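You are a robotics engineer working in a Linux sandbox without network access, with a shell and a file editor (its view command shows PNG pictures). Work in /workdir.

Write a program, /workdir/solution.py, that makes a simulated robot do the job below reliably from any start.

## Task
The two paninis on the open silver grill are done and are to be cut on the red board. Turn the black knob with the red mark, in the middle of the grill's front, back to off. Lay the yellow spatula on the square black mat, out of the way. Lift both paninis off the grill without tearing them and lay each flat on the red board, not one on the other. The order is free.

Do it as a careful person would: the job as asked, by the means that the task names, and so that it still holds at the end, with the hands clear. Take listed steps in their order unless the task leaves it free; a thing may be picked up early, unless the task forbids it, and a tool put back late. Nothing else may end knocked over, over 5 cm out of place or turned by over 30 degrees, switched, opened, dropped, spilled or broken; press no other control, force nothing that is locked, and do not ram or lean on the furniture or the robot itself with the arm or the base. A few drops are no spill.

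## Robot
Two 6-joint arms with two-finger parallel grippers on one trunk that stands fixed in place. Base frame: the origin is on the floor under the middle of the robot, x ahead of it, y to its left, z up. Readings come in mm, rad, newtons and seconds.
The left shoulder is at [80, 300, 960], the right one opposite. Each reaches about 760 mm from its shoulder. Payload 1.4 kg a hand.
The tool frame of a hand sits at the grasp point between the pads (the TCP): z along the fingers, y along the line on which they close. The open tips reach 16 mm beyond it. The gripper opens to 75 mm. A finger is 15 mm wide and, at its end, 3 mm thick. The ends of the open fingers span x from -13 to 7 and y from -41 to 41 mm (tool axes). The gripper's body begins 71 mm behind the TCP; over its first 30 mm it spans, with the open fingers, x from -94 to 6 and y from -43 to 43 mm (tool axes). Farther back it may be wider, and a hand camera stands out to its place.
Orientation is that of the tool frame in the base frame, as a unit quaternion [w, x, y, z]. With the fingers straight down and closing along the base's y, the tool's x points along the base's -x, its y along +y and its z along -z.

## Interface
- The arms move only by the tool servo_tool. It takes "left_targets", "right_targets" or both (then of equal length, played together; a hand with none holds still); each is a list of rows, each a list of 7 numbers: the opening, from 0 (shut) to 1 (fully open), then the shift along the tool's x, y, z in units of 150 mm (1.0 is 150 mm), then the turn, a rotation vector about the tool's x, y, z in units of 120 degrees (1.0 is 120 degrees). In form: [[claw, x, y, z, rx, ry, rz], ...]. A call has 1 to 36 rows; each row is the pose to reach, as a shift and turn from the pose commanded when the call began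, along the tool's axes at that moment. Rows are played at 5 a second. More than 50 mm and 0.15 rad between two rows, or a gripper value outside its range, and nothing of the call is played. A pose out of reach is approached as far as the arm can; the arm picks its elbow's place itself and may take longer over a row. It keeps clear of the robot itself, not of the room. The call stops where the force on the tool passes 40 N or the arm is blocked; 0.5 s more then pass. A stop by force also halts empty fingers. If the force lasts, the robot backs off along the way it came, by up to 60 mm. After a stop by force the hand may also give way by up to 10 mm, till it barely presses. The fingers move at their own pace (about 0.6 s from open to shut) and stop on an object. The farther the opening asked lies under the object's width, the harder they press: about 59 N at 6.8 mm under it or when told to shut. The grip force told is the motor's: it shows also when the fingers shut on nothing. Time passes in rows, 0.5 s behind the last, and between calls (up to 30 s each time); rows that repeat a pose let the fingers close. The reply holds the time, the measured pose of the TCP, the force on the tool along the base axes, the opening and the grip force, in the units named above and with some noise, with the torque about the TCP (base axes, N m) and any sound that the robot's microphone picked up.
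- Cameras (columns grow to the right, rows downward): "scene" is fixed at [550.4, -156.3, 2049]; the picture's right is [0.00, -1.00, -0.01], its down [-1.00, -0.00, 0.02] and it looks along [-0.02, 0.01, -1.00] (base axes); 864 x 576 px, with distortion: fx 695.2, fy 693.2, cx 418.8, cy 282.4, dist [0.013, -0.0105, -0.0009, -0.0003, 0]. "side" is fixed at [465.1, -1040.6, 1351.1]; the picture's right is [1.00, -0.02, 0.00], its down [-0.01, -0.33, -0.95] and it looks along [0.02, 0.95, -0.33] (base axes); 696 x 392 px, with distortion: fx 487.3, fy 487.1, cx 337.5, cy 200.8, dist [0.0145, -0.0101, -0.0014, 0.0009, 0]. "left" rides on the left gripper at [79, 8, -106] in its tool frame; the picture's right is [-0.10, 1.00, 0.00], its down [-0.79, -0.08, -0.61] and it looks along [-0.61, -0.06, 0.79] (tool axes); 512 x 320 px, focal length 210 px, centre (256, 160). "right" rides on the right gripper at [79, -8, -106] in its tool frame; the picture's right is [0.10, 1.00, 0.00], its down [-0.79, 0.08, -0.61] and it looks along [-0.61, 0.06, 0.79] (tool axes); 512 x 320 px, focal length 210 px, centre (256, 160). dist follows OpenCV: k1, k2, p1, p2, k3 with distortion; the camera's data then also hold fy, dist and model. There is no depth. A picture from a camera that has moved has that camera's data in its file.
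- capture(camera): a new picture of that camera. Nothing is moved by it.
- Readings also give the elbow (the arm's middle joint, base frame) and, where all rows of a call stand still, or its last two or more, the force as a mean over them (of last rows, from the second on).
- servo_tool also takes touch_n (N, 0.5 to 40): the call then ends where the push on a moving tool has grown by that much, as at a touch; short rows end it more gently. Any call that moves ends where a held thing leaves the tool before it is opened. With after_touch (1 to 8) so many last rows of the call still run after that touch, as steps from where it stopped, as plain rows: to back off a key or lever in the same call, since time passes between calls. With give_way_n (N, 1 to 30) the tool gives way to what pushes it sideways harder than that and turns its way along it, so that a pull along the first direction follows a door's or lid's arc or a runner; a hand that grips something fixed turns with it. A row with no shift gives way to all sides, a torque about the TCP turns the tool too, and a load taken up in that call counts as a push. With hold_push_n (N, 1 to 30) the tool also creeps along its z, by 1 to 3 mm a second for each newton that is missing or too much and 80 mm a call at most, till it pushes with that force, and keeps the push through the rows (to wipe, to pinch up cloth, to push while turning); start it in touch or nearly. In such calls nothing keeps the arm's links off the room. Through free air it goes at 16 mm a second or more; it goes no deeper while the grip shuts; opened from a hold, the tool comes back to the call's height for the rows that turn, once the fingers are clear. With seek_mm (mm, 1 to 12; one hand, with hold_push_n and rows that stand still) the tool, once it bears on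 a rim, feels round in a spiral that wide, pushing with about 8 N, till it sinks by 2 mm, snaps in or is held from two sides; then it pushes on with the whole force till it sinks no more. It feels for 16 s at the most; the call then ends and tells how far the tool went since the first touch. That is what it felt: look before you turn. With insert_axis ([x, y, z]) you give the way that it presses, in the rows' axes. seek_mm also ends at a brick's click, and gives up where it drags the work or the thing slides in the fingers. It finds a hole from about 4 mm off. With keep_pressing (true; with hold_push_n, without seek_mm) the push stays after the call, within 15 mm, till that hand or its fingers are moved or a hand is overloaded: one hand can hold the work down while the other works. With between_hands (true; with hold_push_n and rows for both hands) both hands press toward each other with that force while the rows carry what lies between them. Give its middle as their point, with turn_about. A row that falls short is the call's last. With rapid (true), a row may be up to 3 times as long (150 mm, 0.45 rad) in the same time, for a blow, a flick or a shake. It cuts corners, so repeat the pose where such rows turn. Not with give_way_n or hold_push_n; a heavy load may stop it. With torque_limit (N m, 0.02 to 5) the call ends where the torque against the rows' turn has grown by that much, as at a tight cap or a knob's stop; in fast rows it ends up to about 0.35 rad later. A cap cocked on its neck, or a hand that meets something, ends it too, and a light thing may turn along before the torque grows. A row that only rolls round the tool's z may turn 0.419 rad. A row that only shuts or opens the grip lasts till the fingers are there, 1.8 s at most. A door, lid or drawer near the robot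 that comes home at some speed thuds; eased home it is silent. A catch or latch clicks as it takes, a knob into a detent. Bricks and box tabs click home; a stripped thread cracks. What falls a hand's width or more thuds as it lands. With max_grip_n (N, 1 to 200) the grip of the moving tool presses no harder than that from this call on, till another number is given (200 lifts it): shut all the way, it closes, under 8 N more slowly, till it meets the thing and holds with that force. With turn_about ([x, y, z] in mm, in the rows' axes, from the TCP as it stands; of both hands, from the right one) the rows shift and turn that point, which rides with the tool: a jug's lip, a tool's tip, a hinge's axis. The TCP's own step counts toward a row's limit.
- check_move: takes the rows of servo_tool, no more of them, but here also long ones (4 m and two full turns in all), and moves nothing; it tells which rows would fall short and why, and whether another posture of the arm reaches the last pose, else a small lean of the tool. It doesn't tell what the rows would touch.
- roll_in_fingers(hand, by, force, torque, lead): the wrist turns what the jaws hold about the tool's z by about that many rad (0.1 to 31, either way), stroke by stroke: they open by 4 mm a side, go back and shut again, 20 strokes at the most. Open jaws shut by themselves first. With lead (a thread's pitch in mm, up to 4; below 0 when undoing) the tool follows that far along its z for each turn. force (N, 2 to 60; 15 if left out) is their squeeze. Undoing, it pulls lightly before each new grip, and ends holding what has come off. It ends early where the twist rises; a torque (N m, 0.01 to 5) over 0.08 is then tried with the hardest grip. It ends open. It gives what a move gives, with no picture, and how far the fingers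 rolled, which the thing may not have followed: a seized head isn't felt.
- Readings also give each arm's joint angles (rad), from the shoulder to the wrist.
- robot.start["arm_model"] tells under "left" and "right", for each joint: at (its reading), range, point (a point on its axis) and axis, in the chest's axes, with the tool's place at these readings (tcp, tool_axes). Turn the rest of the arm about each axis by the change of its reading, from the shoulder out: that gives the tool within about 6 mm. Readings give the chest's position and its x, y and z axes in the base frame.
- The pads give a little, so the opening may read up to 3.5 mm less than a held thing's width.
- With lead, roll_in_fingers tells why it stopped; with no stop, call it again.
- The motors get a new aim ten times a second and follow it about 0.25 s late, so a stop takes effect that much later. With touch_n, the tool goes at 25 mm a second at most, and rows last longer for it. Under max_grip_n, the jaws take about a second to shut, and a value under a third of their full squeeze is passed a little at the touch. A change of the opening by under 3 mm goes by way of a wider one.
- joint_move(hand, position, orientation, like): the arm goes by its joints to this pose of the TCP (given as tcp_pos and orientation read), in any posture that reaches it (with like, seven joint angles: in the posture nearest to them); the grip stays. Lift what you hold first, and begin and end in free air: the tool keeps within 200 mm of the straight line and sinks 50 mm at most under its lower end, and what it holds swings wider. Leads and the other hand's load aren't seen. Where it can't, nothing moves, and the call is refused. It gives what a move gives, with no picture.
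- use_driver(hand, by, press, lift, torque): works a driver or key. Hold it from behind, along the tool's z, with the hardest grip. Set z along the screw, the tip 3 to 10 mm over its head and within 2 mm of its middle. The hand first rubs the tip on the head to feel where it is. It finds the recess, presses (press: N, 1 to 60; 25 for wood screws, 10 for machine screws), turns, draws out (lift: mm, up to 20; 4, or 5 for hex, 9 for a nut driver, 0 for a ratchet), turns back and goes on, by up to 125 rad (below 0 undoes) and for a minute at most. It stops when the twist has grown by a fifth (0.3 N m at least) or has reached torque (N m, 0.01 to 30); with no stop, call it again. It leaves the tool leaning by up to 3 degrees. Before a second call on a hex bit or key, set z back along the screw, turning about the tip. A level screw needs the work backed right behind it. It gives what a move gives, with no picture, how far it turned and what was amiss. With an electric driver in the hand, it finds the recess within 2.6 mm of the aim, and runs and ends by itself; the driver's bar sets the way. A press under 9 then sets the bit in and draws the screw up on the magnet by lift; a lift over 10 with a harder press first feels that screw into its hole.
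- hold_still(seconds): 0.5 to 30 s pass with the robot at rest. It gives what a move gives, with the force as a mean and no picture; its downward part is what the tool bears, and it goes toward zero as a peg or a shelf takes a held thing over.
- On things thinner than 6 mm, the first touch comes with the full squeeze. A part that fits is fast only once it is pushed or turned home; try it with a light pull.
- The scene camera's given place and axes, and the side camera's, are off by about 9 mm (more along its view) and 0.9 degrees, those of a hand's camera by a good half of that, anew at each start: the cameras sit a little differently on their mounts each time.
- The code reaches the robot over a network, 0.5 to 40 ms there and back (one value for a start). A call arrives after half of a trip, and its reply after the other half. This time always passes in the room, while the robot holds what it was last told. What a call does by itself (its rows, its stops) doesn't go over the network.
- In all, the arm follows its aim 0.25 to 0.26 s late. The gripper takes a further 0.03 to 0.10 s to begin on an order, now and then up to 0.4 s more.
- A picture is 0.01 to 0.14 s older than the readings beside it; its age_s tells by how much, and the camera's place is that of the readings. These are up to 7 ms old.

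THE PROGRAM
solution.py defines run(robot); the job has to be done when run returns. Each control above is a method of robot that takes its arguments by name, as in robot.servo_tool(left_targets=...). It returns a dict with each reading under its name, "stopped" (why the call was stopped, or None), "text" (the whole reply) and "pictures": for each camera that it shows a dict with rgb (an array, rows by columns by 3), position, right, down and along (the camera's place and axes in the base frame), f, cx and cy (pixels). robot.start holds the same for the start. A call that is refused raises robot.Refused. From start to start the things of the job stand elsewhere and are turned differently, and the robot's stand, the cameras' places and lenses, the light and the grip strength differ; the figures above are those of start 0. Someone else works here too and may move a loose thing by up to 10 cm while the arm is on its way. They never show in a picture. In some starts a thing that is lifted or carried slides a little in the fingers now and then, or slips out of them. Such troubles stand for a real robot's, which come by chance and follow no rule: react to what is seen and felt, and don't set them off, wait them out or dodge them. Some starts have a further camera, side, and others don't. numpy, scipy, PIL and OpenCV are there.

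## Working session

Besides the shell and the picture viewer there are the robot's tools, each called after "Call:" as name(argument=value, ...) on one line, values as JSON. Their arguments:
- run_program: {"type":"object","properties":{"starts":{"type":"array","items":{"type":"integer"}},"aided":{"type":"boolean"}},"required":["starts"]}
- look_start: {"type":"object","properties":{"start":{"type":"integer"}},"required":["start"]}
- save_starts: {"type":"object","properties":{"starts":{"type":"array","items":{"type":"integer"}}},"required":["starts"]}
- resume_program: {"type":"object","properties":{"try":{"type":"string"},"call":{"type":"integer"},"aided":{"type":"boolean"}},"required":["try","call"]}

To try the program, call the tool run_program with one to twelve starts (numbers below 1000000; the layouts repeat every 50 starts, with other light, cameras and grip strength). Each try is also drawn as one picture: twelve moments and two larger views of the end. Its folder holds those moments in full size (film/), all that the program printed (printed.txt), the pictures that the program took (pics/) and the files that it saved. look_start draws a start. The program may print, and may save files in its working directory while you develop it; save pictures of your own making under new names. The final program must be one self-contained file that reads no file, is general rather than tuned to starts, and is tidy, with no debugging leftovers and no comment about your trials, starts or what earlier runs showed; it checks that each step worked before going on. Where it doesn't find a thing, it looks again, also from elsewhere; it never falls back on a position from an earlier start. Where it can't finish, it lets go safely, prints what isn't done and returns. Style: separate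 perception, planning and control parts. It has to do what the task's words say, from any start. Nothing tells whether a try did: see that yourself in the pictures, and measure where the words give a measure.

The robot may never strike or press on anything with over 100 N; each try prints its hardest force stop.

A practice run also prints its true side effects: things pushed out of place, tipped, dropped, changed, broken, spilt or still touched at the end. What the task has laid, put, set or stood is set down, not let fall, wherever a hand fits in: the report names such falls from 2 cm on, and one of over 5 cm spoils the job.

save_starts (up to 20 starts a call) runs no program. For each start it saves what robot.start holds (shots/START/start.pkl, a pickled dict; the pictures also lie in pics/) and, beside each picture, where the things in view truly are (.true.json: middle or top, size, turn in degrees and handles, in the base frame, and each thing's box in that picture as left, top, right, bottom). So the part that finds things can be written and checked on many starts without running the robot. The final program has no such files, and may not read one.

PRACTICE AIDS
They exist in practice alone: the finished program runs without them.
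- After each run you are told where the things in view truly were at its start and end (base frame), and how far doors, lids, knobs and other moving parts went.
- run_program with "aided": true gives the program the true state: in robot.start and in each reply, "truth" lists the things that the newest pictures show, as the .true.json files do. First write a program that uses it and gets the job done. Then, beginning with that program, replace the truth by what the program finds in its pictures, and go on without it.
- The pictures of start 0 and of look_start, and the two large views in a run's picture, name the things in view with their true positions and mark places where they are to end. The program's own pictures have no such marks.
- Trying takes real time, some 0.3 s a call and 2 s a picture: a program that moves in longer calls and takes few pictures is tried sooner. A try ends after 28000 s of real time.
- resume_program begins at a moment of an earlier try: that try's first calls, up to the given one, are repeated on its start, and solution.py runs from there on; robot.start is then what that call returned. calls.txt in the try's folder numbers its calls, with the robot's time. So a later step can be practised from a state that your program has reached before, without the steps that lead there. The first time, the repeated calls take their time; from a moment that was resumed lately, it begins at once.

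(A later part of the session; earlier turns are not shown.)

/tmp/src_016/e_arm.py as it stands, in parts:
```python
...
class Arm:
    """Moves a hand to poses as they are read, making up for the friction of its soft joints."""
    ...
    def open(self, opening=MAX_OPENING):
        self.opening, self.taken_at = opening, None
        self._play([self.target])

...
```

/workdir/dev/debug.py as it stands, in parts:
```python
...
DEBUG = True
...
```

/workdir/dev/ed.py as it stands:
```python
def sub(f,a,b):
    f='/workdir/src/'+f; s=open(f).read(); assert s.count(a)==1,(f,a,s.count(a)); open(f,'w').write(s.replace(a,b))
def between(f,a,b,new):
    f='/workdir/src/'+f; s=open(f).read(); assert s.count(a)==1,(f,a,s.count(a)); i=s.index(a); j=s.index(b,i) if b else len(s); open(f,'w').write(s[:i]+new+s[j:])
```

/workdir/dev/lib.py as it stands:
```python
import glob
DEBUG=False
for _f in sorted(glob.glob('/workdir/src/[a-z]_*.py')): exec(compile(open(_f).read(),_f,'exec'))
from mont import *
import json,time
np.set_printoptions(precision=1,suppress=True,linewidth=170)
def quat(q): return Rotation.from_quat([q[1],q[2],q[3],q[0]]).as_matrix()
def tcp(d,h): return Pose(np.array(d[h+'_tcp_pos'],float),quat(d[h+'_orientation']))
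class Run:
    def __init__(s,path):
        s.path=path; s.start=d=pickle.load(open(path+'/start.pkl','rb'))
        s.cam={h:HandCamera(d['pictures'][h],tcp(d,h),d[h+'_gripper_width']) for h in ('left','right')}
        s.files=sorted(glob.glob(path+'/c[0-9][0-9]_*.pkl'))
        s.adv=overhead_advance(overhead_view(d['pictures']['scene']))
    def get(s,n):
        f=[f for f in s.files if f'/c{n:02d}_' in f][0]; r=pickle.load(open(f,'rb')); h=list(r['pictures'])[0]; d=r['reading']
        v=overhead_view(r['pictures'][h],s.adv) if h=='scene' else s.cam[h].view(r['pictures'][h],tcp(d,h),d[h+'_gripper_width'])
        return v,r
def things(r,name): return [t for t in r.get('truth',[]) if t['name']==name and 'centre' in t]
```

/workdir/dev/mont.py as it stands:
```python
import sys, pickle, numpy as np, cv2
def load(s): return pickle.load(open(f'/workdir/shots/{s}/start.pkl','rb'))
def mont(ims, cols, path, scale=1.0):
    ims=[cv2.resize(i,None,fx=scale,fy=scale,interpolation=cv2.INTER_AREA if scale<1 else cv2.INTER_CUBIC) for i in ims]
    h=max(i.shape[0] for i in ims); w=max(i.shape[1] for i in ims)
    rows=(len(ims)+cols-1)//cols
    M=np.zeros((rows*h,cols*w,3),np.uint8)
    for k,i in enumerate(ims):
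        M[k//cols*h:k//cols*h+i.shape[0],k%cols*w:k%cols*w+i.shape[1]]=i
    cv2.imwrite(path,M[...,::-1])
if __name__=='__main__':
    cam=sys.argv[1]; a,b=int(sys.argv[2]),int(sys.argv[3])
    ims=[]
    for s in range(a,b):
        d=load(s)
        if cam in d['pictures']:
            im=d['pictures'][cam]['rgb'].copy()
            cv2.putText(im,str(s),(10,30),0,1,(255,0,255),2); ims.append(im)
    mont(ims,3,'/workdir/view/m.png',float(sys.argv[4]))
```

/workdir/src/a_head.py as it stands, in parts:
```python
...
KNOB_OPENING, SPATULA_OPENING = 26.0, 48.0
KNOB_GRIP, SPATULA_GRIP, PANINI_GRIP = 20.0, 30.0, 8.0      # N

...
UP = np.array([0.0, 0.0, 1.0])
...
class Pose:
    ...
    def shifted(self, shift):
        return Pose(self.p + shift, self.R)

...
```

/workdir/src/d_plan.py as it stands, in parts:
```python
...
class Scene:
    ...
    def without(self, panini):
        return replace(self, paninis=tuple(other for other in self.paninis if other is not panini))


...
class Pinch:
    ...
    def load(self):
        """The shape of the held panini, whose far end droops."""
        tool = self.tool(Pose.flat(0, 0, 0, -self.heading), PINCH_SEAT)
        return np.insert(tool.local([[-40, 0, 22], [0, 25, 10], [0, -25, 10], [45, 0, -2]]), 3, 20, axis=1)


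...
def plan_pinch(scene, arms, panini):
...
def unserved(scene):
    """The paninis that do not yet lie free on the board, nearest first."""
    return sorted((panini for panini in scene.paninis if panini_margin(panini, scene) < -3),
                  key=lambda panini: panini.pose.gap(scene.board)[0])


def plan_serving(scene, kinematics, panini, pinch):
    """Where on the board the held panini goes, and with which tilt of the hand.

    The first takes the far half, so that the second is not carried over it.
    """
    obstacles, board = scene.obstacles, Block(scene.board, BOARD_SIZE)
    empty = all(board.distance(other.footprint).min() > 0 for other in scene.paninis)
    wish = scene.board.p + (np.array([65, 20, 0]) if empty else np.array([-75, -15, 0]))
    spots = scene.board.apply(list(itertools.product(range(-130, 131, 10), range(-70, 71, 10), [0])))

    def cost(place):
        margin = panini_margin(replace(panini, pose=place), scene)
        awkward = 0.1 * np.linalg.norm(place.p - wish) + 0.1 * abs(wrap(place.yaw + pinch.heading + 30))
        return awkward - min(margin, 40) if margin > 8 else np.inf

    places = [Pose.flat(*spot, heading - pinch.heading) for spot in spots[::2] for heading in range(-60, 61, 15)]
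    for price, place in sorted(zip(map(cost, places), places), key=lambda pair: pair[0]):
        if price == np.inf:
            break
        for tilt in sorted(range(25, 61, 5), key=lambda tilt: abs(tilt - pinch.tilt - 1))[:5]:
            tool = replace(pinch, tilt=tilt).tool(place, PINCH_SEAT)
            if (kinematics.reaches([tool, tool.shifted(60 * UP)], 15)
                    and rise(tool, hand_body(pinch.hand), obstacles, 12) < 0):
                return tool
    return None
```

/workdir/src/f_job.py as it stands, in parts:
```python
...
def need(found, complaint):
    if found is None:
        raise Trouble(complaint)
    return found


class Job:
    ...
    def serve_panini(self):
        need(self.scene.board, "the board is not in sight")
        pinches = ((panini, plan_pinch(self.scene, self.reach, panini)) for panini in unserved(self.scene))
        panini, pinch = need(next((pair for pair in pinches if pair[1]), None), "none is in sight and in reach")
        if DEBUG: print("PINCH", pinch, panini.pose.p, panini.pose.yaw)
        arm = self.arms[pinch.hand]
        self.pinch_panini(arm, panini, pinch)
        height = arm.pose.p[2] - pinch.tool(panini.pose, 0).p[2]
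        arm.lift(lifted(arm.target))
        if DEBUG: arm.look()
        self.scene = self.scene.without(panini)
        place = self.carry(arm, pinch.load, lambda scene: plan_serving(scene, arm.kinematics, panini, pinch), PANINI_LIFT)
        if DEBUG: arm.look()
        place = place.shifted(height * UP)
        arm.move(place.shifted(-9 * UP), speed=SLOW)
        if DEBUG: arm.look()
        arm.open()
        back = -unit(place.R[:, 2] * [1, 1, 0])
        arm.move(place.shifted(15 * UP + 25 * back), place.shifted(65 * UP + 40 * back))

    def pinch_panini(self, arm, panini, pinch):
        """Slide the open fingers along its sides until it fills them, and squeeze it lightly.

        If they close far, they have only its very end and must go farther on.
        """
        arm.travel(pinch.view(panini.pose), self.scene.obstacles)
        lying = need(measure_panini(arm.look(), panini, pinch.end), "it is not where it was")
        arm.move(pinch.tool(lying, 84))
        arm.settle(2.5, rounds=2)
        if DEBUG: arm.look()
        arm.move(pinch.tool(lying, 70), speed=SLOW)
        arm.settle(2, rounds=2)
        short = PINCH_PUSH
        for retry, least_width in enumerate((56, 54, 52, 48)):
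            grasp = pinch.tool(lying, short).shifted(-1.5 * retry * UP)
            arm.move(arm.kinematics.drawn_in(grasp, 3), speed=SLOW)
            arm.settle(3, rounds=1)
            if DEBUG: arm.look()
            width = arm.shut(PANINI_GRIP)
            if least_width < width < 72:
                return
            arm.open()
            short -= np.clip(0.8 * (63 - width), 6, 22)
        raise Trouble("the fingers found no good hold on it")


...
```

Call:
run_program(starts=[19,26,31,34,15,16], aided=true)

```text
start 19: the program ran to its end; ended at 193 s after 135 calls; force stops 0; side effects: none; picture: runs/017_start19/film.png
truly, at the start (base frame, mm): function dial middle [512.0, -518.0, 957.0], turned to 80.5 degrees (shut 0.0, open 80.0); high heat spatula middle [550.0, -181.0, 936.0], turned -90.0 degrees; table mat top [539.0, 194.0, 916.0], turned 3.0 degrees; panini middle [620.0, -457.0, 1024.0]; board top [550.0, -180.0, 921.0], turned 0.0 degrees; panini middle [616.0, -590.0, 1024.0]; table mat middle [539.0, 194.0, 913.0], turned 3.0 degrees; heat dial middle [512.0, -590.0, 956.0], turned to 216.0 degrees (shut 0.0, open 216.0); dinner plate middle [550.0, 600.0, 922.0], turned -90.0 degrees; panini grill middle [650.0, -520.0, 974.0], turned -90.0 degrees; top right drawer unit drawer middle [542.0, -590.0, 778.0], slid to 0.0 (shut 0.0, open 475.0); plastic board middle [550.0, -180.0, 915.0], turned 0.0 degrees; left cabinet drawer middle [542.0, 555.0, 778.0], slid to 0.0 (shut 0.0, open 475.0)
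truly, at the end (base frame, mm): function dial middle [512.0, -518.0, 957.0], turned to 80.5 degrees (shut 0.0, open 80.0); high heat spatula middle [550.0, -181.0, 936.0], turned -90.0 degrees; table mat top [539.0, 194.0, 916.0], turned 3.0 degrees; panini middle [614.0, -448.0, 1024.0]; board top [550.0, -180.0, 921.0], turned 0.0 degrees; panini middle [611.0, -573.0, 1025.0]; heat dial middle [512.0, -590.0, 956.0], turned to 216.0 degrees (shut 0.0, open 216.0); dinner plate middle [550.0, 600.0, 922.0], turned -90.0 degrees; panini grill middle [650.0, -520.0, 974.0], turned -90.0 degrees; top right drawer unit drawer middle [542.0, -590.0, 778.0], slid to 0.0 (shut 0.0, open 475.0); left cabinet drawer middle [542.0, 555.0, 778.0], slid to 0.0 (shut 0.0, open 475.0); table mat middle [539.0, 194.0, 913.0], turned 3.0 degrees; plastic board middle [550.0, -180.0, 915.0], turned 0.0 degrees
truly, parts that move: function dial turns from 0 (shut) to 80 (open) degrees: 80.5 at the start, 80.5 to 80.5 on the way, 80.5 at the end; heat dial turns from 0 (shut) to 216 (open) degrees: 216 at the start, 216 to 216 on the way, 216 at the end; top right drawer unit drawer slides from 0 (shut) to 475 (open) mm: 0 at the start, 0 to 0 on the way, 0 at the end; left cabinet drawer slides from 0 (shut) to 475 (open) mm: 0 at the start, 0 to 0 on the way, 0 at the end; second right drawer unit drawer slides from 0 (shut) to 475 (open) mm: 0 at the start, 0 to 0 on the way, 0 at the end; upper grill plate turns from 0 (shut) to 21 (open) degrees: 2.6 at the start, 2 to 2.6 on the way, 2 at the end; grill lid turns from 0 (shut) to 90 (open) degrees: 90 at the start, 90 to 90 on the way, 90 at the end
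                                                                                                                                                                                                                                                                                                                                                                                                                                                                                                                                                                                                                                                                                                                                                                                                                                                                                                                                                                                                                                                                                                                                                                                                                                                                                                                                                                                                                                                                                                                                                                                                                                                                                                                                                                                                                                                                                                                                                                                                                                                                                                                                                                                                                                                                                                                                                                                                                                                                                                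                                                                                                 END

start 26: the program ran to its end; ended at 198 s after 144 calls; force stops 0; side effects: none; picture: runs/017_start26/film.png
truly, at the start (base frame, mm): function dial middle [512.0, -518.0, 957.0], turned to 80.5 degrees (shut 0.0, open 80.0); high heat spatula middle [550.0, -181.0, 936.0], turned -90.0 degrees; table mat top [422.0, 176.0, 916.0], turned 179.0 degrees; panini middle [620.0, -457.0, 1024.0]; board top [550.0, -180.0, 921.0], turned 0.0 degrees; panini middle [616.0, -590.0, 1024.0]; table mat middle [422.0, 176.0, 913.0], turned 179.0 degrees; heat dial middle [512.0, -590.0, 956.0], turned to 216.0 degrees (shut 0.0, open 216.0); dinner plate middle [550.0, 600.0, 922.0], turned -90.0 degrees; left cabinet drawer middle [542.0, 555.0, 778.0], slid to 0.0 (shut 0.0, open 475.0)
truly, at the end (base frame, mm): function dial middle [512.0, -518.0, 957.0], turned to 80.5 degrees (shut 0.0, open 80.0); high heat spatula middle [550.0, -181.0, 936.0], turned -90.0 degrees; table mat top [422.0, 176.0, 916.0], turned 179.0 degrees; panini middle [583.0, -441.0, 1024.0]; board top [550.0, -180.0, 921.0], turned 0.0 degrees; panini middle [618.0, -577.0, 1024.0]; heat dial middle [512.0, -590.0, 956.0], turned to 216.0 degrees (shut 0.0, open 216.0); dinner plate middle [550.0, 600.0, 922.0], turned -90.0 degrees; table mat middle [422.0, 176.0, 913.0], turned 179.0 degrees; panini grill middle [650.0, -520.0, 974.0], turned -90.0 degrees; left cabinet drawer middle [542.0, 555.0, 778.0], slid to 0.0 (shut 0.0, open 475.0); top right drawer unit drawer middle [542.0, -590.0, 778.0], slid to 0.0 (shut 0.0, open 475.0)
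truly, parts that move: function dial turns from 0 (shut) to 80 (open) degrees: 80.5 at the start, 80.5 to 80.5 on the way, 80.5 at the end; heat dial turns from 0 (shut) to 216 (open) degrees: 216 at the start, 216 to 216 on the way, 216 at the end; left cabinet drawer slides from 0 (shut) to 475 (open) mm: 0 at the start, 0 to 0 on the way, 0 at the end; top right drawer unit drawer slides from 0 (shut) to 475 (open) mm: 0 at the start, 0 to 0 on the way, 0 at the end; second right drawer unit drawer slides from 0 (shut) to 475 (open) mm: 0 at the start, 0 to 0 on the way, 0 at the end; upper grill plate turns from 0 (shut) to 21 (open) degrees: 2.6 at the start, 2.3 to 2.6 on the way, 2.3 at the end; grill lid turns from 0 (shut) to 90 (open) degrees: 90 at the start, 90 to 90 on the way, 90 at the end; middle cabinet drawer slides from 0 (shut) to 475 (open) mm: 0 at the start, 0 to 0 on the way, 0 at the end
                                                                                                                                                                                                                                                                                                                                                                                                                                                                                                                                                                                                                                                                                                                                                                                                                                                                                                                                                                                                                                                                                                                                                                                                                                                                                                                                                                                                                                                                                                                                 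                                                                                                                                                                                                                                                                                                                                                                                                                                                                                                                                                                                                                                                                                                                                                                                                                                                                                                                                                                                                                                                                END

start 31: the program ran to its end; ended at 190 s after 133 calls; force stops 0; side effects: none; picture: runs/017_start31/film.png
truly, at the start (base frame, mm): function dial middle [512.0, -468.0, 957.0], turned to 80.5 degrees (shut 0.0, open 80.0); high heat spatula middle [550.0, -131.0, 936.0], turned -90.0 degrees; table mat top [491.0, 267.0, 916.0], turned 141.0 degrees; panini middle [620.0, -407.0, 1024.0]; board top [550.0, -130.0, 921.0], turned 0.0 degrees; panini middle [616.0, -540.0, 1024.0]; table mat middle [491.0, 267.0, 913.0], turned 141.0 degrees; heat dial middle [512.0, -540.0, 956.0], turned to 216.0 degrees (shut 0.0, open 216.0); top right drawer unit drawer middle [542.0, -540.0, 778.0], slid to 0.0 (shut 0.0, open 475.0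); panini grill middle [650.0, -470.0, 974.0], turned -90.0 degrees; middle cabinet drawer middle [542.0, 35.0, 778.0], slid to 0.0 (shut 0.0, open 475.0); dinner plate middle [550.0, 650.0, 922.0], turned -90.0 degrees
truly, at the end (base frame, mm): function dial middle [512.0, -468.0, 957.0], turned to 80.5 degrees (shut 0.0, open 80.0); high heat spatula middle [550.0, -131.0, 936.0], turned -90.0 degrees; table mat top [491.0, 267.0, 916.0], turned 141.0 degrees; panini middle [598.0, -388.0, 1025.0]; board top [550.0, -130.0, 921.0], turned 0.0 degrees; panini middle [635.0, -542.0, 1025.0]; heat dial middle [512.0, -540.0, 956.0], turned to 216.0 degrees (shut 0.0, open 216.0); table mat middle [491.0, 267.0, 913.0], turned 141.0 degrees; dinner plate middle [550.0, 650.0, 922.0], turned -90.0 degrees; panini grill middle [650.0, -470.0, 974.0], turned -90.0 degrees; top right drawer unit drawer middle [542.0, -540.0, 778.0], slid to 0.0 (shut 0.0, open 475.0); left cabinet drawer middle [542.0, 605.0, 778.0], slid to 0.0 (shut 0.0, open 475.0)
truly, parts that move: function dial turns from 0 (shut) to 80 (open) degrees: 80.5 at the start, 80.5 to 80.5 on the way, 80.5 at the end; heat dial turns from 0 (shut) to 216 (open) degrees: 216 at the start, 216 to 216 on the way, 216 at the end; top right drawer unit drawer slides from 0 (shut) to 475 (open) mm: 0 at the start, 0 to 0 on the way, 0 at the end; middle cabinet drawer slides from 0 (shut) to 475 (open) mm: 0 at the start, 0 to 0 on the way, 0 at the end; second right drawer unit drawer slides from 0 (shut) to 475 (open) mm: 0 at the start, 0 to 0 on the way, 0 at the end; upper grill plate turns from 0 (shut) to 21 (open) degrees: 2.6 at the start, 2.5 to 2.6 on the way, 2.5 at the end; left cabinet drawer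 slides from 0 (shut) to 475 (open) mm: 0 at the start, 0 to 0 on the way, 0 at the end; grill lid turns from 0 (shut) to 90 (open) degrees: 90 at the start, 90 to 90 on the way, 90 at the end
                                                                                                                                                                                                                                                                                                                                                                                                                                                                                                                                                                                                                                                                                                                                                                                                                                                                                                                                                                                                                                                                                                                                                                                                                                                                                                                                                                                                                                                                                                                                                                                                                                                                                                                                                                                                                                                                                                                                                                                                                                                                                                                                                                                                                                                                                               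                                                                                                                                                                                                                                                                                                  END

start 34: the program ran to its end; ended at 218 s after 159 calls; force stops 0; side effects: none; picture: runs/017_start34/film.png
truly, at the start (base frame, mm): function dial middle [512.0, -518.0, 957.0], turned to 80.5 degrees (shut 0.0, open 80.0); high heat spatula middle [550.0, -181.0, 936.0], turned -90.0 degrees; table mat top [569.0, 152.0, 916.0], turned 174.0 degrees; panini middle [620.0, -457.0, 1024.0]; board top [550.0, -180.0, 921.0], turned 0.0 degrees; panini middle [616.0, -590.0, 1024.0]; heat dial middle [512.0, -590.0, 956.0], turned to 216.0 degrees (shut 0.0, open 216.0); table mat middle [569.0, 152.0, 913.0], turned 174.0 degrees; dinner plate middle [550.0, 600.0, 922.0], turned -90.0 degrees; top right drawer unit drawer middle [542.0, -590.0, 778.0], slid to 0.0 (shut 0.0, open 475.0); panini grill middle [650.0, -520.0, 974.0], turned -90.0 degrees; left cabinet drawer middle [542.0, 555.0, 778.0], slid to 0.0 (shut 0.0, open 475.0); plastic board middle [550.0, -180.0, 915.0], turned 0.0 degrees
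truly, at the end (base frame, mm): function dial middle [512.0, -518.0, 957.0], turned to 80.5 degrees (shut 0.0, open 80.0); high heat spatula middle [550.0, -181.0, 936.0], turned -90.0 degrees; table mat top [569.0, 152.0, 916.0], turned 174.0 degrees; panini middle [608.0, -444.0, 1024.0]; board top [550.0, -180.0, 921.0], turned 0.0 degrees; panini middle [616.0, -598.0, 1024.0]; heat dial middle [512.0, -590.0, 956.0], turned to 216.0 degrees (shut 0.0, open 216.0); dinner plate middle [550.0, 600.0, 922.0], turned -90.0 degrees; panini grill middle [650.0, -520.0, 974.0], turned -90.0 degrees; left cabinet drawer middle [542.0, 555.0, 778.0], slid to 0.0 (shut 0.0, open 475.0); top right drawer unit drawer middle [542.0, -590.0, 778.0], slid to 0.0 (shut 0.0, open 475.0)
truly, parts that move: function dial turns from 0 (shut) to 80 (open) degrees: 80.5 at the start, 80.5 to 80.5 on the way, 80.5 at the end; heat dial turns from 0 (shut) to 216 (open) degrees: 216 at the start, 216 to 216 on the way, 216 at the end; top right drawer unit drawer slides from 0 (shut) to 475 (open) mm: 0 at the start, 0 to 0 on the way, 0 at the end; left cabinet drawer slides from 0 (shut) to 475 (open) mm: 0 at the start, 0 to 0 on the way, 0 at the end; second right drawer unit drawer slides from 0 (shut) to 475 (open) mm: 0 at the start, 0 to 0 on the way, 0 at the end; upper grill plate turns from 0 (shut) to 21 (open) degrees: 2.6 at the start, 0.2 to 2.6 on the way, 0.2 at the end; grill lid turns from 0 (shut) to 90 (open) degrees: 90 at the start, 90 to 90 on the way, 90 at the end; middle cabinet drawer slides from 0 (shut) to 475 (open) mm: 0 at the start, 0 to 0 on the way, 0 at the end
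                                                                                                                                                                                                                                                                                                                                                                                                                                                                                                                                                                                                                                                                                                                                                                                                                                                                                                                                                                                                                                                                                                                                                                                                                                                                                                                                                                                                                                                                                                                                                                                                                                                                                                                                                                                                                                                                                                                                                                                                                                                                                                                                                                                                                                                                                                                                                                                                                                                                                                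                                                                                                 END

start 15: the program ran to its end; ended at 196 s after 133 calls; force stops 0; side effects: none; picture: runs/017_start15/film.png
truly, at the start (base frame, mm): function dial middle [512.0, -468.0, 957.0], turned to 80.5 degrees (shut 0.0, open 80.0); high heat spatula middle [550.0, -131.0, 936.0], turned -90.0 degrees; table mat top [535.0, 272.0, 916.0], turned 68.0 degrees; panini middle [620.0, -407.0, 1024.0]; board top [550.0, -130.0, 921.0], turned 0.0 degrees; panini middle [616.0, -540.0, 1024.0]; table mat middle [535.0, 272.0, 913.0], turned 68.0 degrees; heat dial middle [512.0, -540.0, 956.0], turned to 216.0 degrees (shut 0.0, open 216.0); top right drawer unit drawer middle [542.0, -540.0, 778.0], slid to 0.0 (shut 0.0, open 475.0); panini grill middle [650.0, -470.0, 974.0], turned -90.0 degrees; middle cabinet drawer middle [542.0, 35.0, 778.0], slid to 0.0 (shut 0.0, open 475.0); dinner plate middle [550.0, 650.0, 922.0], turned -90.0 degrees
truly, at the end (base frame, mm): function dial middle [512.0, -468.0, 957.0], turned to 80.5 degrees (shut 0.0, open 80.0); high heat spatula middle [550.0, -131.0, 936.0], turned -90.0 degrees; table mat top [535.0, 272.0, 916.0], turned 68.0 degrees; panini middle [594.0, -395.0, 1024.0]; board top [550.0, -130.0, 921.0], turned 0.0 degrees; panini middle [641.0, -531.0, 1024.0]; heat dial middle [512.0, -540.0, 956.0], turned to 216.0 degrees (shut 0.0, open 216.0); dinner plate middle [550.0, 650.0, 922.0], turned -90.0 degrees; table mat middle [535.0, 272.0, 913.0], turned 68.0 degrees; panini grill middle [650.0, -470.0, 974.0], turned -90.0 degrees; top right drawer unit drawer middle [542.0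, -540.0, 778.0], slid to 0.0 (shut 0.0, open 475.0); left cabinet drawer middle [542.0, 605.0, 778.0], slid to 0.0 (shut 0.0, open 475.0)
truly, parts that move: function dial turns from 0 (shut) to 80 (open) degrees: 80.5 at the start, 80.5 to 80.5 on the way, 80.5 at the end; heat dial turns from 0 (shut) to 216 (open) degrees: 216 at the start, 216 to 216 on the way, 216 at the end; top right drawer unit drawer slides from 0 (shut) to 475 (open) mm: 0 at the start, 0 to 0 on the way, 0 at the end; middle cabinet drawer slides from 0 (shut) to 475 (open) mm: 0 at the start, 0 to 0 on the way, 0 at the end; second right drawer unit drawer slides from 0 (shut) to 475 (open) mm: 0 at the start, 0 to 0 on the way, 0 at the end; upper grill plate turns from 0 (shut) to 21 (open) degrees: 2.6 at the start, 2.2 to 2.6 on the way, 2.2 at the end; left cabinet drawer slides from 0 (shut) to 475 (open) mm: 0 at the start, 0 to 0 on the way, 0 at the end; grill lid turns from 0 (shut) to 90 (open) degrees: 90 at the start, 90 to 90 on the way, 90 at the end
                                                                                                                                                                                                                                                                                                                                                                                                                                                                                                                                                                                                                                                                                                                                                                                                                                                                                                                                                                                                                                                                                                                                                                                                                                                                                                                                                                                      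                                                                                                                                                                                                                                                                                                                                                                                                                                                                                                                                                                                                                                                                                                                                                                                                                                                                                                                                                                                                                                                                                                                                                                                                           END

start 16: the program ran to its end; ended at 204 s after 146 calls; force stops 0; side effects: none; picture: runs/017_start16/film.png
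truly, at the start (base frame, mm): function dial middle [512.0, -518.0, 957.0], turned to 80.5 degrees (shut 0.0, open 80.0); high heat spatula middle [550.0, -181.0, 936.0], turned -90.0 degrees; table mat top [492.0, 215.0, 916.0], turned 171.0 degrees; panini middle [620.0, -457.0, 1024.0]; board top [550.0, -180.0, 921.0], turned 0.0 degrees; panini middle [616.0, -590.0, 1024.0]; table mat middle [492.0, 215.0, 913.0], turned 171.0 degrees; heat dial middle [512.0, -590.0, 956.0], turned to 216.0 degrees (shut 0.0, open 216.0); dinner plate middle [550.0, 600.0, 922.0], turned -90.0 degrees; top right drawer unit drawer middle [542.0, -590.0, 778.0], slid to 0.0 (shut 0.0, open 475.0); panini grill middle [650.0, -520.0, 974.0], turned -90.0 degrees; left cabinet drawer middle [542.0, 555.0, 778.0], slid to 0.0 (shut 0.0, open 475.0); plastic board middle [550.0, -180.0, 915.0], turned 0.0 degrees
truly, at the end (base frame, mm): function dial middle [512.0, -518.0, 957.0], turned to 80.5 degrees (shut 0.0, open 80.0); high heat spatula middle [550.0, -181.0, 936.0], turned -90.0 degrees; table mat top [492.0, 215.0, 916.0], turned 171.0 degrees; panini middle [608.0, -440.0, 1024.0]; board top [550.0, -180.0, 921.0], turned 0.0 degrees; panini middle [627.0, -586.0, 1024.0]; heat dial middle [512.0, -590.0, 956.0], turned to 216.0 degrees (shut 0.0, open 216.0); dinner plate middle [550.0, 600.0, 922.0], turned -90.0 degrees; panini grill middle [650.0, -520.0, 974.0], turned -90.0 degrees; left cabinet drawer middle [542.0, 555.0, 778.0], slid to 0.0 (shut 0.0, open 475.0); table mat middle [492.0, 215.0, 913.0], turned 171.0 degrees; top right drawer unit drawer middle [542.0, -590.0, 778.0], slid to 0.0 (shut 0.0, open 475.0); plastic board middle [550.0,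 -180.0, 915.0], turned 0.0 degrees
truly, parts that move: function dial turns from 0 (shut) to 80 (open) degrees: 80.5 at the start, 80.5 to 80.5 on the way, 80.5 at the end; heat dial turns from 0 (shut) to 216 (open) degrees: 216 at the start, 216 to 216 on the way, 216 at the end; top right drawer unit drawer slides from 0 (shut) to 475 (open) mm: 0 at the start, 0 to 0 on the way, 0 at the end; left cabinet drawer slides from 0 (shut) to 475 (open) mm: 0 at the start, 0 to 0 on the way, 0 at the end; second right drawer unit drawer slides from 0 (shut) to 475 (open) mm: 0 at the start, 0 to 0 on the way, 0 at the end; upper grill plate turns from 0 (shut) to 21 (open) degrees: 2.6 at the start, 2.5 to 2.6 on the way, 2.5 at the end; grill lid turns from 0 (shut) to 90 (open) degrees: 90 at the start, 90 to 90 on the way, 90 at the end
                                                                                                                                                                                                                                                                                                                                                                                                                                                                                                                                                                                                                                                                                                                                                                                                                                                                                                                                                                                                                                                                                                                                                                                                                                                                                                                                                                                                                                                                                                                                                                                                           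                                                                                                                                                                                                                                                                                                                                                                                                                                                                                                                                                                                                                                                                                                                                                                                                                                                                                                                                                                                      END
```

```bash
cd /workdir; for s in 15 16 19 26 31 34; do awk -v s=$s '/^PINCH/{w=""} / shut /{match($0,/ w[0-9.]+/); w=w substr($0,RSTART+2,RLENGTH-2) ","} /^HOLD/{print s, w, $0} /^paninis|Trace/{print s,$0}' runs/017_start$s/printed.txt; done | sed -E 's/ +/ /g; s/HOLD //; s/\[ /[/g; s/(shut|lift|swing|down|firm) //g' | sort -s -k3,3 -k4,4n | cut -c1-190
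```

```text
15 57.3,57, A 8.0 -1.6 w57 g5 [40 1 -16] | w50 g5 [41 0 -28] | w50 g5 [41 0 -30] | w50 g4 [41 -1 -30] | w49 g5 [44 -1 -17]
16 58.6,59, A 8.0 -2.6 w59 g6 [39 1 -10] | w48 g6 [43 -1 -26] | w45 g6 [41 -1 -30] | w45 g6 [42 -2 -30] | w45 g6 [47 -2 -14]
19 54.4,58.5,58, A 8.0 -1.7 w58 g5 [40 6 -15] | w54 g5 [41 4 -23] | w54 g5 [40 4 -24] | w54 g5 [40 4 -25] | w54 g5 [42 3 -15]
26 50.0,60.8,61, A 8.0 -2.7 w61 g5 [34 -4 10] | w51 g6 [36 -5 -2] | w51 g5 [36 -5 -3] | w51 g6 [36 -6 -3] | w51 g6 [39 -6 8]
31 55.2,61.0,61, A 8.0 -2.3 w61 g5 [36 1 -14] | w55 g5 [36 -2 -22] | w55 g5 [36 -2 -24] | w44 g6 [39 -7 -36] | w41 g6 [52 -4 -16]
34 48.1,55.4,55, A 8.0 -2.6 w55 g5 [40 -5 8] | w49 g5 [41 -7 -5] | w49 g6 [40 -6 -10] | w49 g4 [40 -7 -10] | w49 g5 [45 -6 8]
15 58.1,50.0,58, A 12.0 -1.6 w58 g5 [49 3 -13] | w50 g8 [50 4 -13] | w41 g7 [48 2 -29] | w38 g8 [48 2 -30] | w38 g8 [48 2 -31] | w38 g8 [52 1 -15]
16 52.4,57.0,50.8,57, A 12.0 -1.4 w57 g6 [44 1 -12] | w51 g8 [44 2 -13] | w44 g8 [44 -1 -24] | w42 g8 [44 -1 -26] | w42 g7 [43 -1 -28] | w42 g8 [47 -2 -13]
19 52.5,61.0,52.2,61, A 12.0 -0.0 w61 g5 [50 9 -12] | w52 g8 [49 10 -13] | w47 g7 [51 7 -25] | w41 g7 [51 5 -29] | w40 g7 [50 4 -32] | w39 g8 [55 5 -13]
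26 55.0,59.6,53.4,60, A 12.0 -3.2 w60 g6 [40 -3 8] | w53 g8 [40 -3 8] | w48 g8 [41 -4 -4] | w43 g8 [39 -5 -7] | w43 g8 [39 -5 -8] | w43 g8 [42 -5 8]
31 58.5,51.5,58, A 12.0 -1.8 w58 g5 [47 3 -15] | w52 g7 [47 3 -15] | w44 g7 [47 2 -28] | w41 g8 [45 2 -31] | w41 g7 [45 2 -30] | w41 g8 [50 1 -16]
34 41.9,49.7,55.1,49.7,55, A 12.0 -0.0 w55 g5 [44 -5 6] | w50 g7 [43 -4 6] | w45 g8 [44 -6 -5] | w43 g7 [42 -7 -7] | w43 g8 [43 -7 -8] | w43 g8 [46 -8 7]
15 60.0,52.6,47.6,60, A 16.0 -2.1 w60 g6 [37 1 -13] | w48 g9 [37 1 -12] | w43 g10 [37 -1 -20] | w42 g10 [36 -1 -20] | w41 g10 [36 -1 -20] | w42 g10 [37 -2 -13]
16 54.6,61.4,54.2,46.8,61, A 16.0 1.1 w61 g5 [36 1 -12] | w47 g9 [35 1 -11] | w42 g10 [36 -1 -20] | w40 g10 [35 -1 -22] | w40 g10 [36 -1 -21] | w40 g10 [37 0 -13]
19 59.6,51.4,60, A 16.0 -0.7 w60 g5 [37 5 -18] | w51 g8 [36 5 -19] | w42 g11 [36 3 -26] | w36 g13 [35 2 -29] | w34 g12 [35 2 -28] | w34 g13 [38 3 -20]
26 53.2,59.2,52.4,59, A 16.0 -2.7 w59 g6 [33 -4 11] | w52 g9 [33 -4 10] | w46 g10 [35 -5 3] | w43 g10 [35 -5 1] | w43 g10 [34 -5 2] | w43 g10 [35 -6 11]
31 57.1,50.1,44.0,57, A 16.0 1.0 w57 g4 [38 0 -14] | w44 g10 [38 0 -14] | w36 g12 [37 -3 -22] | w33 g13 [37 -2 -23] | w33 g13 [37 -2 -22] | w33 g13 [38 -2 -15]
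34 47.2,58.6,50.8,59, A 16.0 1.7 w59 g6 [35 -4 8] | w51 g8 [36 -5 8] | w39 g13 [36 -6 -1] | w35 g12 [35 -6 -1] | w34 g12 [35 -6 -1] | w34 g13 [37 -7 7]
15 46.1,55.7,56, B 8.0 -0.1 w56 g5 [49 11 -14] | w43 g8 [51 7 -27] | w43 g7 [50 10 -31] | w43 g7 [50 9 -30] | w43 g7 [55 8 -16]
16 54.2,60.5,60, B 8.0 -0.7 w60 g5 [48 9 -7] | w52 g6 [51 8 -25] | w49 g6 [51 10 -29] | w48 g5 [52 9 -28] | w48 g5 [58 9 -8]
19 58.1,58, B 8.0 -2.3 w58 g5 [46 10 -20] | w50 g6 [47 7 -32] | w50 g5 [47 10 -34] | w50 g5 [47 10 -34] | w50 g5 [50 7 -20]
26 58.0,58, B 8.0 4.5 w58 g5 [44 -9 10] | w55 g5 [44 -8 0] | w49 g6 [46 -5 -9] | w49 g5 [45 -5 -9] | w49 g6 [50 -4 10]
31 46.2,58.5,58, B 8.0 2.0 w58 g5 [49 13 -15] | w49 g6 [50 10 -29] | w46 g6 [49 12 -36] | w46 g6 [50 12 -35] | w43 g6 [57 10 -16]
34 49.1,54.8,55, B 8.0 -2.0 w55 g6 [48 -6 13] | w52 g6 [49 -5 2] | w48 g4 [51 -1 -9] | w48 g4 [51 -1 -9] | w48 g4 [55 -2 11]
15 56.1,49.2,44.0,56, B 12.0 -1.7 w56 g5 [54 10 -14] | w44 g8 [53 10 -13] | w41 g8 [53 8 -27] | w41 g7 [51 9 -31] | w41 g8 [51 9 -30] | w41 g8 [55 7 -13]
16 55.8,57.4,52.7,57, B 12.0 2.5 w57 g6 [54 8 -8] | w53 g7 [54 9 -7] | w48 g7 [54 6 -21] | w46 g8 [53 9 -24] | w46 g7 [53 9 -25] | w46 g7 [56 8 -8]
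19 57.4,48.5,57, B 12.0 1.9 w57 g5 [54 9 -19] | w48 g8 [54 10 -18] | w45 g7 [55 8 -30] | w42 g8 [53 10 -35] | w42 g7 [53 10 -34] | w42 g7 [56 8 -19]
26 46.8,57.2,50.6,57, B 12.0 4.8 w57 g5 [52 -5 14] | w51 g7 [52 -6 13] | w45 g8 [52 -9 1] | w45 g8 [51 -6 -2] | w45 g7 [52 -6 -2] | w45 g8 [52 -6 15]
31 56.3,49.8,56, B 12.0 -1.3 w56 g5 [54 12 -12] | w50 g7 [55 12 -12] | w43 g8 [54 8 -28] | w40 g8 [51 10 -32] | w40 g7 [52 11 -32] | w40 g8 [55 9 -13]
34 52.1,55.1,47.8,55, B 12.0 -1.6 w55 g5 [56 1 11] | w48 g7 [56 2 11] | w43 g8 [56 -3 -1] | w41 g8 [54 0 -5] | w41 g8 [53 0 -6] | w41 g8 [56 -2 12]
15 49.1,61.0,53.6,45.4,61, B 16.0 -0.2 w61 g5 [45 12 -8] | w45 g10 [45 11 -8] | w43 g10 [44 9 -17] | w43 g10 [44 11 -16] | w43 g9 [44 11 -16] | w43 g10 [46 10 -9]
16 60.8,52.4,61, B 16.0 -1.1 w61 g5 [45 3 -11] | w52 g9 [44 4 -11] | w46 g11 [43 5 -20] | w45 g10 [43 4 -21] | w45 g10 [43 5 -20] | w45 g10 [45 5 -11]
19 57.7,51.1,58, B 16.0 -1.3 w58 g5 [46 11 -19] | w51 g8 [46 11 -18] | w39 g12 [45 10 -29] | w35 g13 [45 11 -28] | w33 g12 [44 10 -30] | w33 g13 [48 8 -20]
26 57.2,50.0,57, B 16.0 0.9 w57 g5 [43 -7 12] | w50 g8 [43 -7 12] | w45 g10 [45 -5 2] | w43 g10 [43 -5 1] | w42 g10 [44 -6 0] | w42 g10 [45 -4 13]
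31 58.8,52.6,59, B 16.0 -0.8 w59 g6 [46 7 -16] | w53 g8 [46 7 -16] | w42 g12 [46 9 -23] | w37 g12 [45 9 -25] | w36 g12 [45 8 -25] | w36 g13 [46 8 -17]
34 58.6,50.5,59, B 16.0 -2.3 w59 g6 [43 -5 13] | w50 g8 [44 -5 13] | w42 g12 [44 -5 2] | w36 g13 [42 -4 -2] | w35 g13 [42 -4 -1] | w35 g13 [44 -4 13]
```

```bash
cd /workdir/dev; PYTHONPATH=. python3 - <<'E'
from ed import *
sub('a_head.py',"KNOB_GRIP, SPATULA_GRIP, PANINI_GRIP = 20.0, 30.0, 8.0      # N","KNOB_GRIP, SPATULA_GRIP = 20.0, 30.0        # N\nPANINI_TOUCH, PANINI_GRIP = 8.0, 12.0       # N, to feel its width and to carry it")
sub('f_job.py','''            width = arm.shut(PANINI_GRIP)
            if least_width < width < 72:
                return
''','''            width = arm.shut(PANINI_TOUCH)
            if least_width < width < 72 and arm.shut(PANINI_GRIP) > 38:
                return
''')
sub('d_plan.py',"[[-40, 0, 22], [0, 25, 10], [0, -25, 10], [45, 0, -2]]","[[-45, 0, 18], [5, 24, 0], [5, -24, 0], [50, 0, -16]]")
sub('d_plan.py',"for heading in range(-60, 61, 15)]","for heading in range(-90, 91, 15)]")
between('f_job.py','        pinches = ((panini, plan_pinch(','        if DEBUG: print("PINCH"','''        panini, pinch = need(plan_panini(self.scene, self.reach), "none can be taken to a free place")
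''')
s=open('/workdir/src/d_plan.py').read()
open('/workdir/src/d_plan.py','w').write(s.rstrip('\n')+'''


def plan_panini(scene, arms):
    """The next panini to take and the pinch for it, provided that there is a place for it."""
    for panini, hands in itertools.product(unserved(scene), [arms] + [{hand: arms[hand]} for hand in arms]):
        pinch = plan_pinch(scene, hands, panini)
        if pinch and plan_serving(scene.without(panini), arms[pinch.hand], panini, pinch):
            return panini, pinch
    return None
''')
E
cat > x_probe.py <<'E'

_init = Job.__init__
def _new(self, robot):
    global PANINI_GRIP
    _init(self, robot)
    if self.scene.mat.p[0] < 440:      # full squeeze
        shut = Arm.shut
        Arm.shut = lambda a, f: max(shut(a, 200.0), 40) if f == PANINI_GRIP else shut(a, f)
        print("PROBE squeeze")
    elif self.scene.mat.p[1] > 250:    # let go from above
        ps = plan_serving
        globals()['plan_serving'] = lambda *a: (lambda t: t and t.shifted(75 * UP))(ps(*a))
        print("PROBE high release")
Job.__init__ = _new
E
./build.sh dev dev/x_probe.py; python3 t5.py 0 3 x | tail -3
```

```text
1422 solution.py
0 knob True -24 r 48 t15 l21 [450.   0. 918.] 80 | l 64 t30 l28 [588. 146. 916.] 125 | 0.7s 0 45 [54. 20.] -30 45 60 | 10 55 [-93. -22.] -30 50 32 | 1.0s
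1 knob True -24 r 44 t0 l21 [450.  30. 918.] 120 | l 52 t30 l0 [457. 208. 916.] 125 | 0.2s 0 45 [54. 22.] -30 45 60 | 10 55 [-92. -24.] -30 50 34 | 1.0s
2 knob True -24 r 44 t0 l21 [450.  30. 918.] 120 | l 52 t30 l0 [486. 186. 916.] 155 | 0.2s 0 45 [53. 22.] -30 45 60 | 10 55 [-93. -25.] -30 50 33 | 1.0s
```

Call:
run_program(starts=[26,15], aided=true)

```text
start 26: the program ran to its end; ended at 144 s after 103 calls; force stops 0; side effects: none; picture: runs/018_start26/film.png
truly, at the start (base frame, mm): function dial middle [512.0, -518.0, 957.0], turned to 80.5 degrees (shut 0.0, open 80.0); high heat spatula middle [550.0, -181.0, 936.0], turned -90.0 degrees; table mat top [422.0, 176.0, 916.0], turned 179.0 degrees; panini middle [620.0, -457.0, 1024.0]; board top [550.0, -180.0, 921.0], turned 0.0 degrees; panini middle [616.0, -590.0, 1024.0]; table mat middle [422.0, 176.0, 913.0], turned 179.0 degrees; heat dial middle [512.0, -590.0, 956.0], turned to 216.0 degrees (shut 0.0, open 216.0); dinner plate middle [550.0, 600.0, 922.0], turned -90.0 degrees; left cabinet drawer middle [542.0, 555.0, 778.0], slid to 0.0 (shut 0.0, open 475.0)
truly, at the end (base frame, mm): function dial middle [512.0, -518.0, 957.0], turned to 0.5 degrees (shut 0.0, open 80.0); high heat spatula middle [430.0, 183.0, 932.0], turned -43.0 degrees; table mat top [422.0, 176.0, 916.0], turned 179.0 degrees; panini middle [609.0, -147.0, 941.0]; board top [550.0, -180.0, 921.0], turned 0.0 degrees; panini middle [485.0, -187.0, 941.0]; heat dial middle [512.0, -590.0, 956.0], turned to 216.0 degrees (shut 0.0, open 216.0); dinner plate middle [550.0, 600.0, 922.0], turned -90.0 degrees; table mat middle [422.0, 176.0, 913.0], turned 179.0 degrees; left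 cabinet drawer middle [542.0, 555.0, 778.0], slid to 0.0 (shut 0.0, open 475.0); panini grill middle [650.0, -520.0, 974.0], turned -90.0 degrees; top right drawer unit drawer middle [542.0, -590.0, 778.0], slid to 0.0 (shut 0.0, open 475.0)
truly, parts that move: function dial turns from 0 (shut) to 80 (open) degrees: 80.5 at the start, 0.5 to 80.5 on the way, 0.5 at the end; heat dial turns from 0 (shut) to 216 (open) degrees: 216 at the start, 216 to 216 on the way, 216 at the end; left cabinet drawer slides from 0 (shut) to 475 (open) mm: 0 at the start, 0 to 0 on the way, 0 at the end; top right drawer unit drawer slides from 0 (shut) to 475 (open) mm: 0 at the start, 0 to 0 on the way, 0 at the end; second right drawer unit drawer slides from 0 (shut) to 475 (open) mm: 0 at the start, 0 to 0 on the way, 0 at the end; upper grill plate turns from 0 (shut) to 21 (open) degrees: 2.6 at the start, 2.1 to 2.6 on the way, 2.1 at the end; grill lid turns from 0 (shut) to 90 (open) degrees: 90 at the start, 90 to 90 on the way, 90 at the end; middle cabinet drawer slides from 0 (shut) to 475 (open) mm: 0 at the start, 0 to 0 on the way, 0 at the end
                                                                                                                                                                                                                                                                                                                                                                                                                                                                                                                                                                                                                                                                                                                                                                                                                                                                                                                                                                                                                                                                                                                                                                                                                                                                                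                                                                                                                                                                                                                                                                                                                                                                                                                                                                                                                                                                                                                                                                                                                                                                                                                                                                                                                                                                                                                                                                                                                                                                                                                                                                                                                 END

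start 15: the program ran to its end; ended at 154 s after 109 calls; force stops 0; side effects: none; picture: runs/018_start15/film.png
truly, at the start (base frame, mm): function dial middle [512.0, -468.0, 957.0], turned to 80.5 degrees (shut 0.0, open 80.0); high heat spatula middle [550.0, -131.0, 936.0], turned -90.0 degrees; table mat top [535.0, 272.0, 916.0], turned 68.0 degrees; panini middle [620.0, -407.0, 1024.0]; board top [550.0, -130.0, 921.0], turned 0.0 degrees; panini middle [616.0, -540.0, 1024.0]; table mat middle [535.0, 272.0, 913.0], turned 68.0 degrees; heat dial middle [512.0, -540.0, 956.0], turned to 216.0 degrees (shut 0.0, open 216.0); top right drawer unit drawer middle [542.0, -540.0, 778.0], slid to 0.0 (shut 0.0, open 475.0); panini grill middle [650.0, -470.0, 974.0], turned -90.0 degrees; middle cabinet drawer middle [542.0, 35.0, 778.0], slid to 0.0 (shut 0.0, open 475.0); dinner plate middle [550.0, 650.0, 922.0], turned -90.0 degrees
truly, at the end (base frame, mm): function dial middle [512.0, -468.0, 957.0], turned to -0.4 degrees (shut 0.0, open 80.0); high heat spatula middle [535.0, 261.0, 932.0], turned -60.0 degrees; table mat top [535.0, 272.0, 916.0], turned 68.0 degrees; panini middle [610.0, -122.0, 941.0]; board top [550.0, -130.0, 921.0], turned 0.0 degrees; panini middle [473.0, -151.0, 941.0]; heat dial middle [512.0, -540.0, 956.0], turned to 216.0 degrees (shut 0.0, open 216.0); dinner plate middle [550.0, 650.0, 922.0], turned -90.0 degrees; table mat middle [535.0, 272.0, 913.0], turned 68.0 degrees; panini grill middle [650.0, -470.0, 974.0], turned -90.0 degrees; top right drawer unit drawer middle [542.0, -540.0, 778.0], slid to 0.0 (shut 0.0, open 475.0)
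truly, parts that move: function dial turns from 0 (shut) to 80 (open) degrees: 80.5 at the start, -0.4 to 80.5 on the way, -0.4 at the end; heat dial turns from 0 (shut) to 216 (open) degrees: 216 at the start, 216 to 216 on the way, 216 at the end; top right drawer unit drawer slides from 0 (shut) to 475 (open) mm: 0 at the start, 0 to 0 on the way, 0 at the end; middle cabinet drawer slides from 0 (shut) to 475 (open) mm: 0 at the start, 0 to 0 on the way, 0 at the end; second right drawer unit drawer slides from 0 (shut) to 475 (open) mm: 0 at the start, 0 to 0 on the way, 0 at the end; upper grill plate turns from 0 (shut) to 21 (open) degrees: 2.6 at the start, 2.1 to 2.6 on the way, 2.1 at the end; grill lid turns from 0 (shut) to 90 (open) degrees: 90 at the start, 90 to 90 on the way, 90 at the end; left cabinet drawer slides from 0 (shut) to 475 (open) mm: 0 at the start, 0 to 0 on the way, 0 at the end
                                                                                                                                                                                                                                                                                                                                                                                                                                                                                                                                                                                                                                                                                                                                                                                                                                                                                                                                                                                                                                                                                                                                                                                                                                                                                                                                                                                                                                                                                                                                 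                                                                                                                                                                                                                                                                                                                                                                                                                                                                                                                                                                                                                                                                                                                                                                                                                                                                                                                                                                                                                                                                END
```

```bash
cd /workdir; p() { grep PROBE runs/018_start$1/printed.txt; sed -n '/PINCH/,$p' runs/018_start$1/printed.txt | grep -v hover | sed -E 's/ +/ /g; s/ M\[[^]]*\]//; s/ K-?[0-9.]+//; s/stopped in row/row/; s/; the commanded.*//; s/ e\[[^]]*\] [0-9.]+d//' | grep -E 'shut|travel|paninis|open|move n([5-9]|1[0-9])' | grep -v 'w7[45].[0-9] g0.[0-9] $' | cut -c1-160; }; p 26; p 15; cd dev; cat > t22.py <<'E'
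from lib import *
ims=[]
for s in (26,15):
    r=Run(f'/workdir/runs/018_start{s}')
    fs=[int(f.split('/')[-1][1:3]) for f in r.files if 'right' in f]
    L=open(r.path+'/printed.txt').read().split('\n')
    ns=[int(L[i+1].split('c')[2][:2]) for i,l in enumerate(L[:-1]) if ' move n' in l and 'pic c' in L[i+1] and float(l.split(' w')[1].split()[0])<60 and float(l.split()[0])>85]
    for n in ns[:4]:
        v,_=r.get(n); ims.append(v.rgb[40:260,116:396].copy())
mont(ims,4,'/workdir/view/m.png',1.2)
E
python3 t22.py
```

```text
81.1 r travel n11 p[ 544 -401 1043] F[ 5 -1 2] w74.8 g0.0 A550,-180,915 
86.4 r move n6 p[ 586 -431 1017] F[-6 1 -2] w74.8 g0.1 P621,-458,1024 
88.6 r shut n2 p[ 587 -432 1017] F[2 1 0] w56.0 g5.3 P623,-458,1024 
89.5 r open n1 p[ 587 -432 1017] F[-5 1 -2] w74.8 g0.0 P623,-459,1024 
92.3 r shut n2 p[ 593 -434 1016] F[ 3 -1 1] w60.6 g4.8 P625,-459,1024 
93.8 r shut n2 p[ 594 -435 1015] F[-2 1 0] w54.0 g7.0 P626,-459,1024 
96.4 r move n8 p[ 573 -426 1046] F[-1 0 -4] w48.8 g8.1 P604,-452,1044 
102.2 r travel n24 p[ 565 -133 985] F[1 0 0] w45.8 g8.4 P597,-148,978 
106.6 r move n11 p[ 576 -130 934] F[7 4 2] w45.8 g8.0 P609,-147,942 
107.6 r open n1 p[ 576 -130 933] F[4 2 1] w74.8 g0.0 P609,-147,941 
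116.8 r travel n11 p[ 553 -521 1047] F[ 4 -2 3] w74.8 g0.0 A550,-180,915 
122.3 r move n6 p[ 595 -552 1012] F[-12 5 -4] w74.8 g0.2 P631,-594,1024 
124.4 r shut n2 p[ 596 -553 1012] F[-5 2 0] w56.4 g4.8 P633,-595,1024 
126.0 r shut n2 p[ 596 -552 1013] F[-11 4 2] w45.4 g8.9 P633,-595,1025 
128.1 r move n8 p[ 580 -542 1035] F[ 0 -1 -4] w42.4 g7.5 P617,-587,1035 
134.7 r travel n28 p[ 429 -161 982] F[3 3 0] w37.0 g8.2 P474,-182,968 
138.4 r move n11 p[ 437 -162 936] F[-1 1 2] w37.0 g7.7 P484,-186,943 
139.4 r open n1 p[ 438 -164 933] F[4 2 1] w75.0 g0.1 P485,-187,941 
87.1 r travel n12 p[ 542 -357 1043] F[ 4 -1 0] w74.5 g0.2 A550,-130,915 
91.5 r move n6 p[ 589 -385 1038] F[-8 1 -3] w74.6 g0.2 P631,-411,1024 
93.7 r shut n2 p[ 590 -386 1039] F[-7 2 0] w53.9 g4.8 P634,-412,1024 
97.6 r shut n2 p[ 596 -389 1038] F[1 1 2] w59.5 g4.9 P635,-414,1024 
98.6 r shut n2 p[ 597 -389 1038] F[5 0 4] w51.4 g7.0 
101.5 r move n9 p[ 567 -379 1068] F[-1 0 -4] w44.3 g7.8 P604,-406,1042 
106.3 r travel n19 p[558 -91 986] F[-8 -7 -6] w41.6 g7.8 P602,-122,964 
110.2 r move n7 p[566 -90 953] F[-2 -1 2] w41.6 g7.9 P610,-122,942 
111.1 r open n1 p[566 -90 952] F[5 3 2] w74.6 g0.1 P610,-122,941 
120.5 r travel n11 p[ 552 -476 1044] F[ 6 -2 3] w74.6 g0.0 A550,-130,915 
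125.9 r move n6 p[ 593 -510 1037] F[-8 3 -4] w74.6 g0.7 P637,-548,1024 
128.3 r shut n2 p[ 596 -511 1038] F[-5 1 1] w53.0 g5.3 P641,-550,1024 
133.4 r shut n2 p[ 601 -517 1036] F[-4 2 0] w56.0 g5.5 P643,-550,1024 
134.3 r shut n2 p[ 601 -517 1036] F[-4 1 0] w49.9 g8.0 
137.5 r move n10 p[ 568 -499 1066] F[ 2 -1 -1] w44.2 g8.6 P608,-533,1041 
144.2 r travel n28 p[ 423 -102 981] F[6 6 1] w43.5 g7.4 P469,-147,963 
147.9 r move n8 p[ 426 -106 948] F[2 4 0] w42.9 g7.8 P473,-151,943 
148.8 r open n1 p[ 426 -106 950] F[ 2 1 -1] w74.9 g0.1 P473,-151,941 
```

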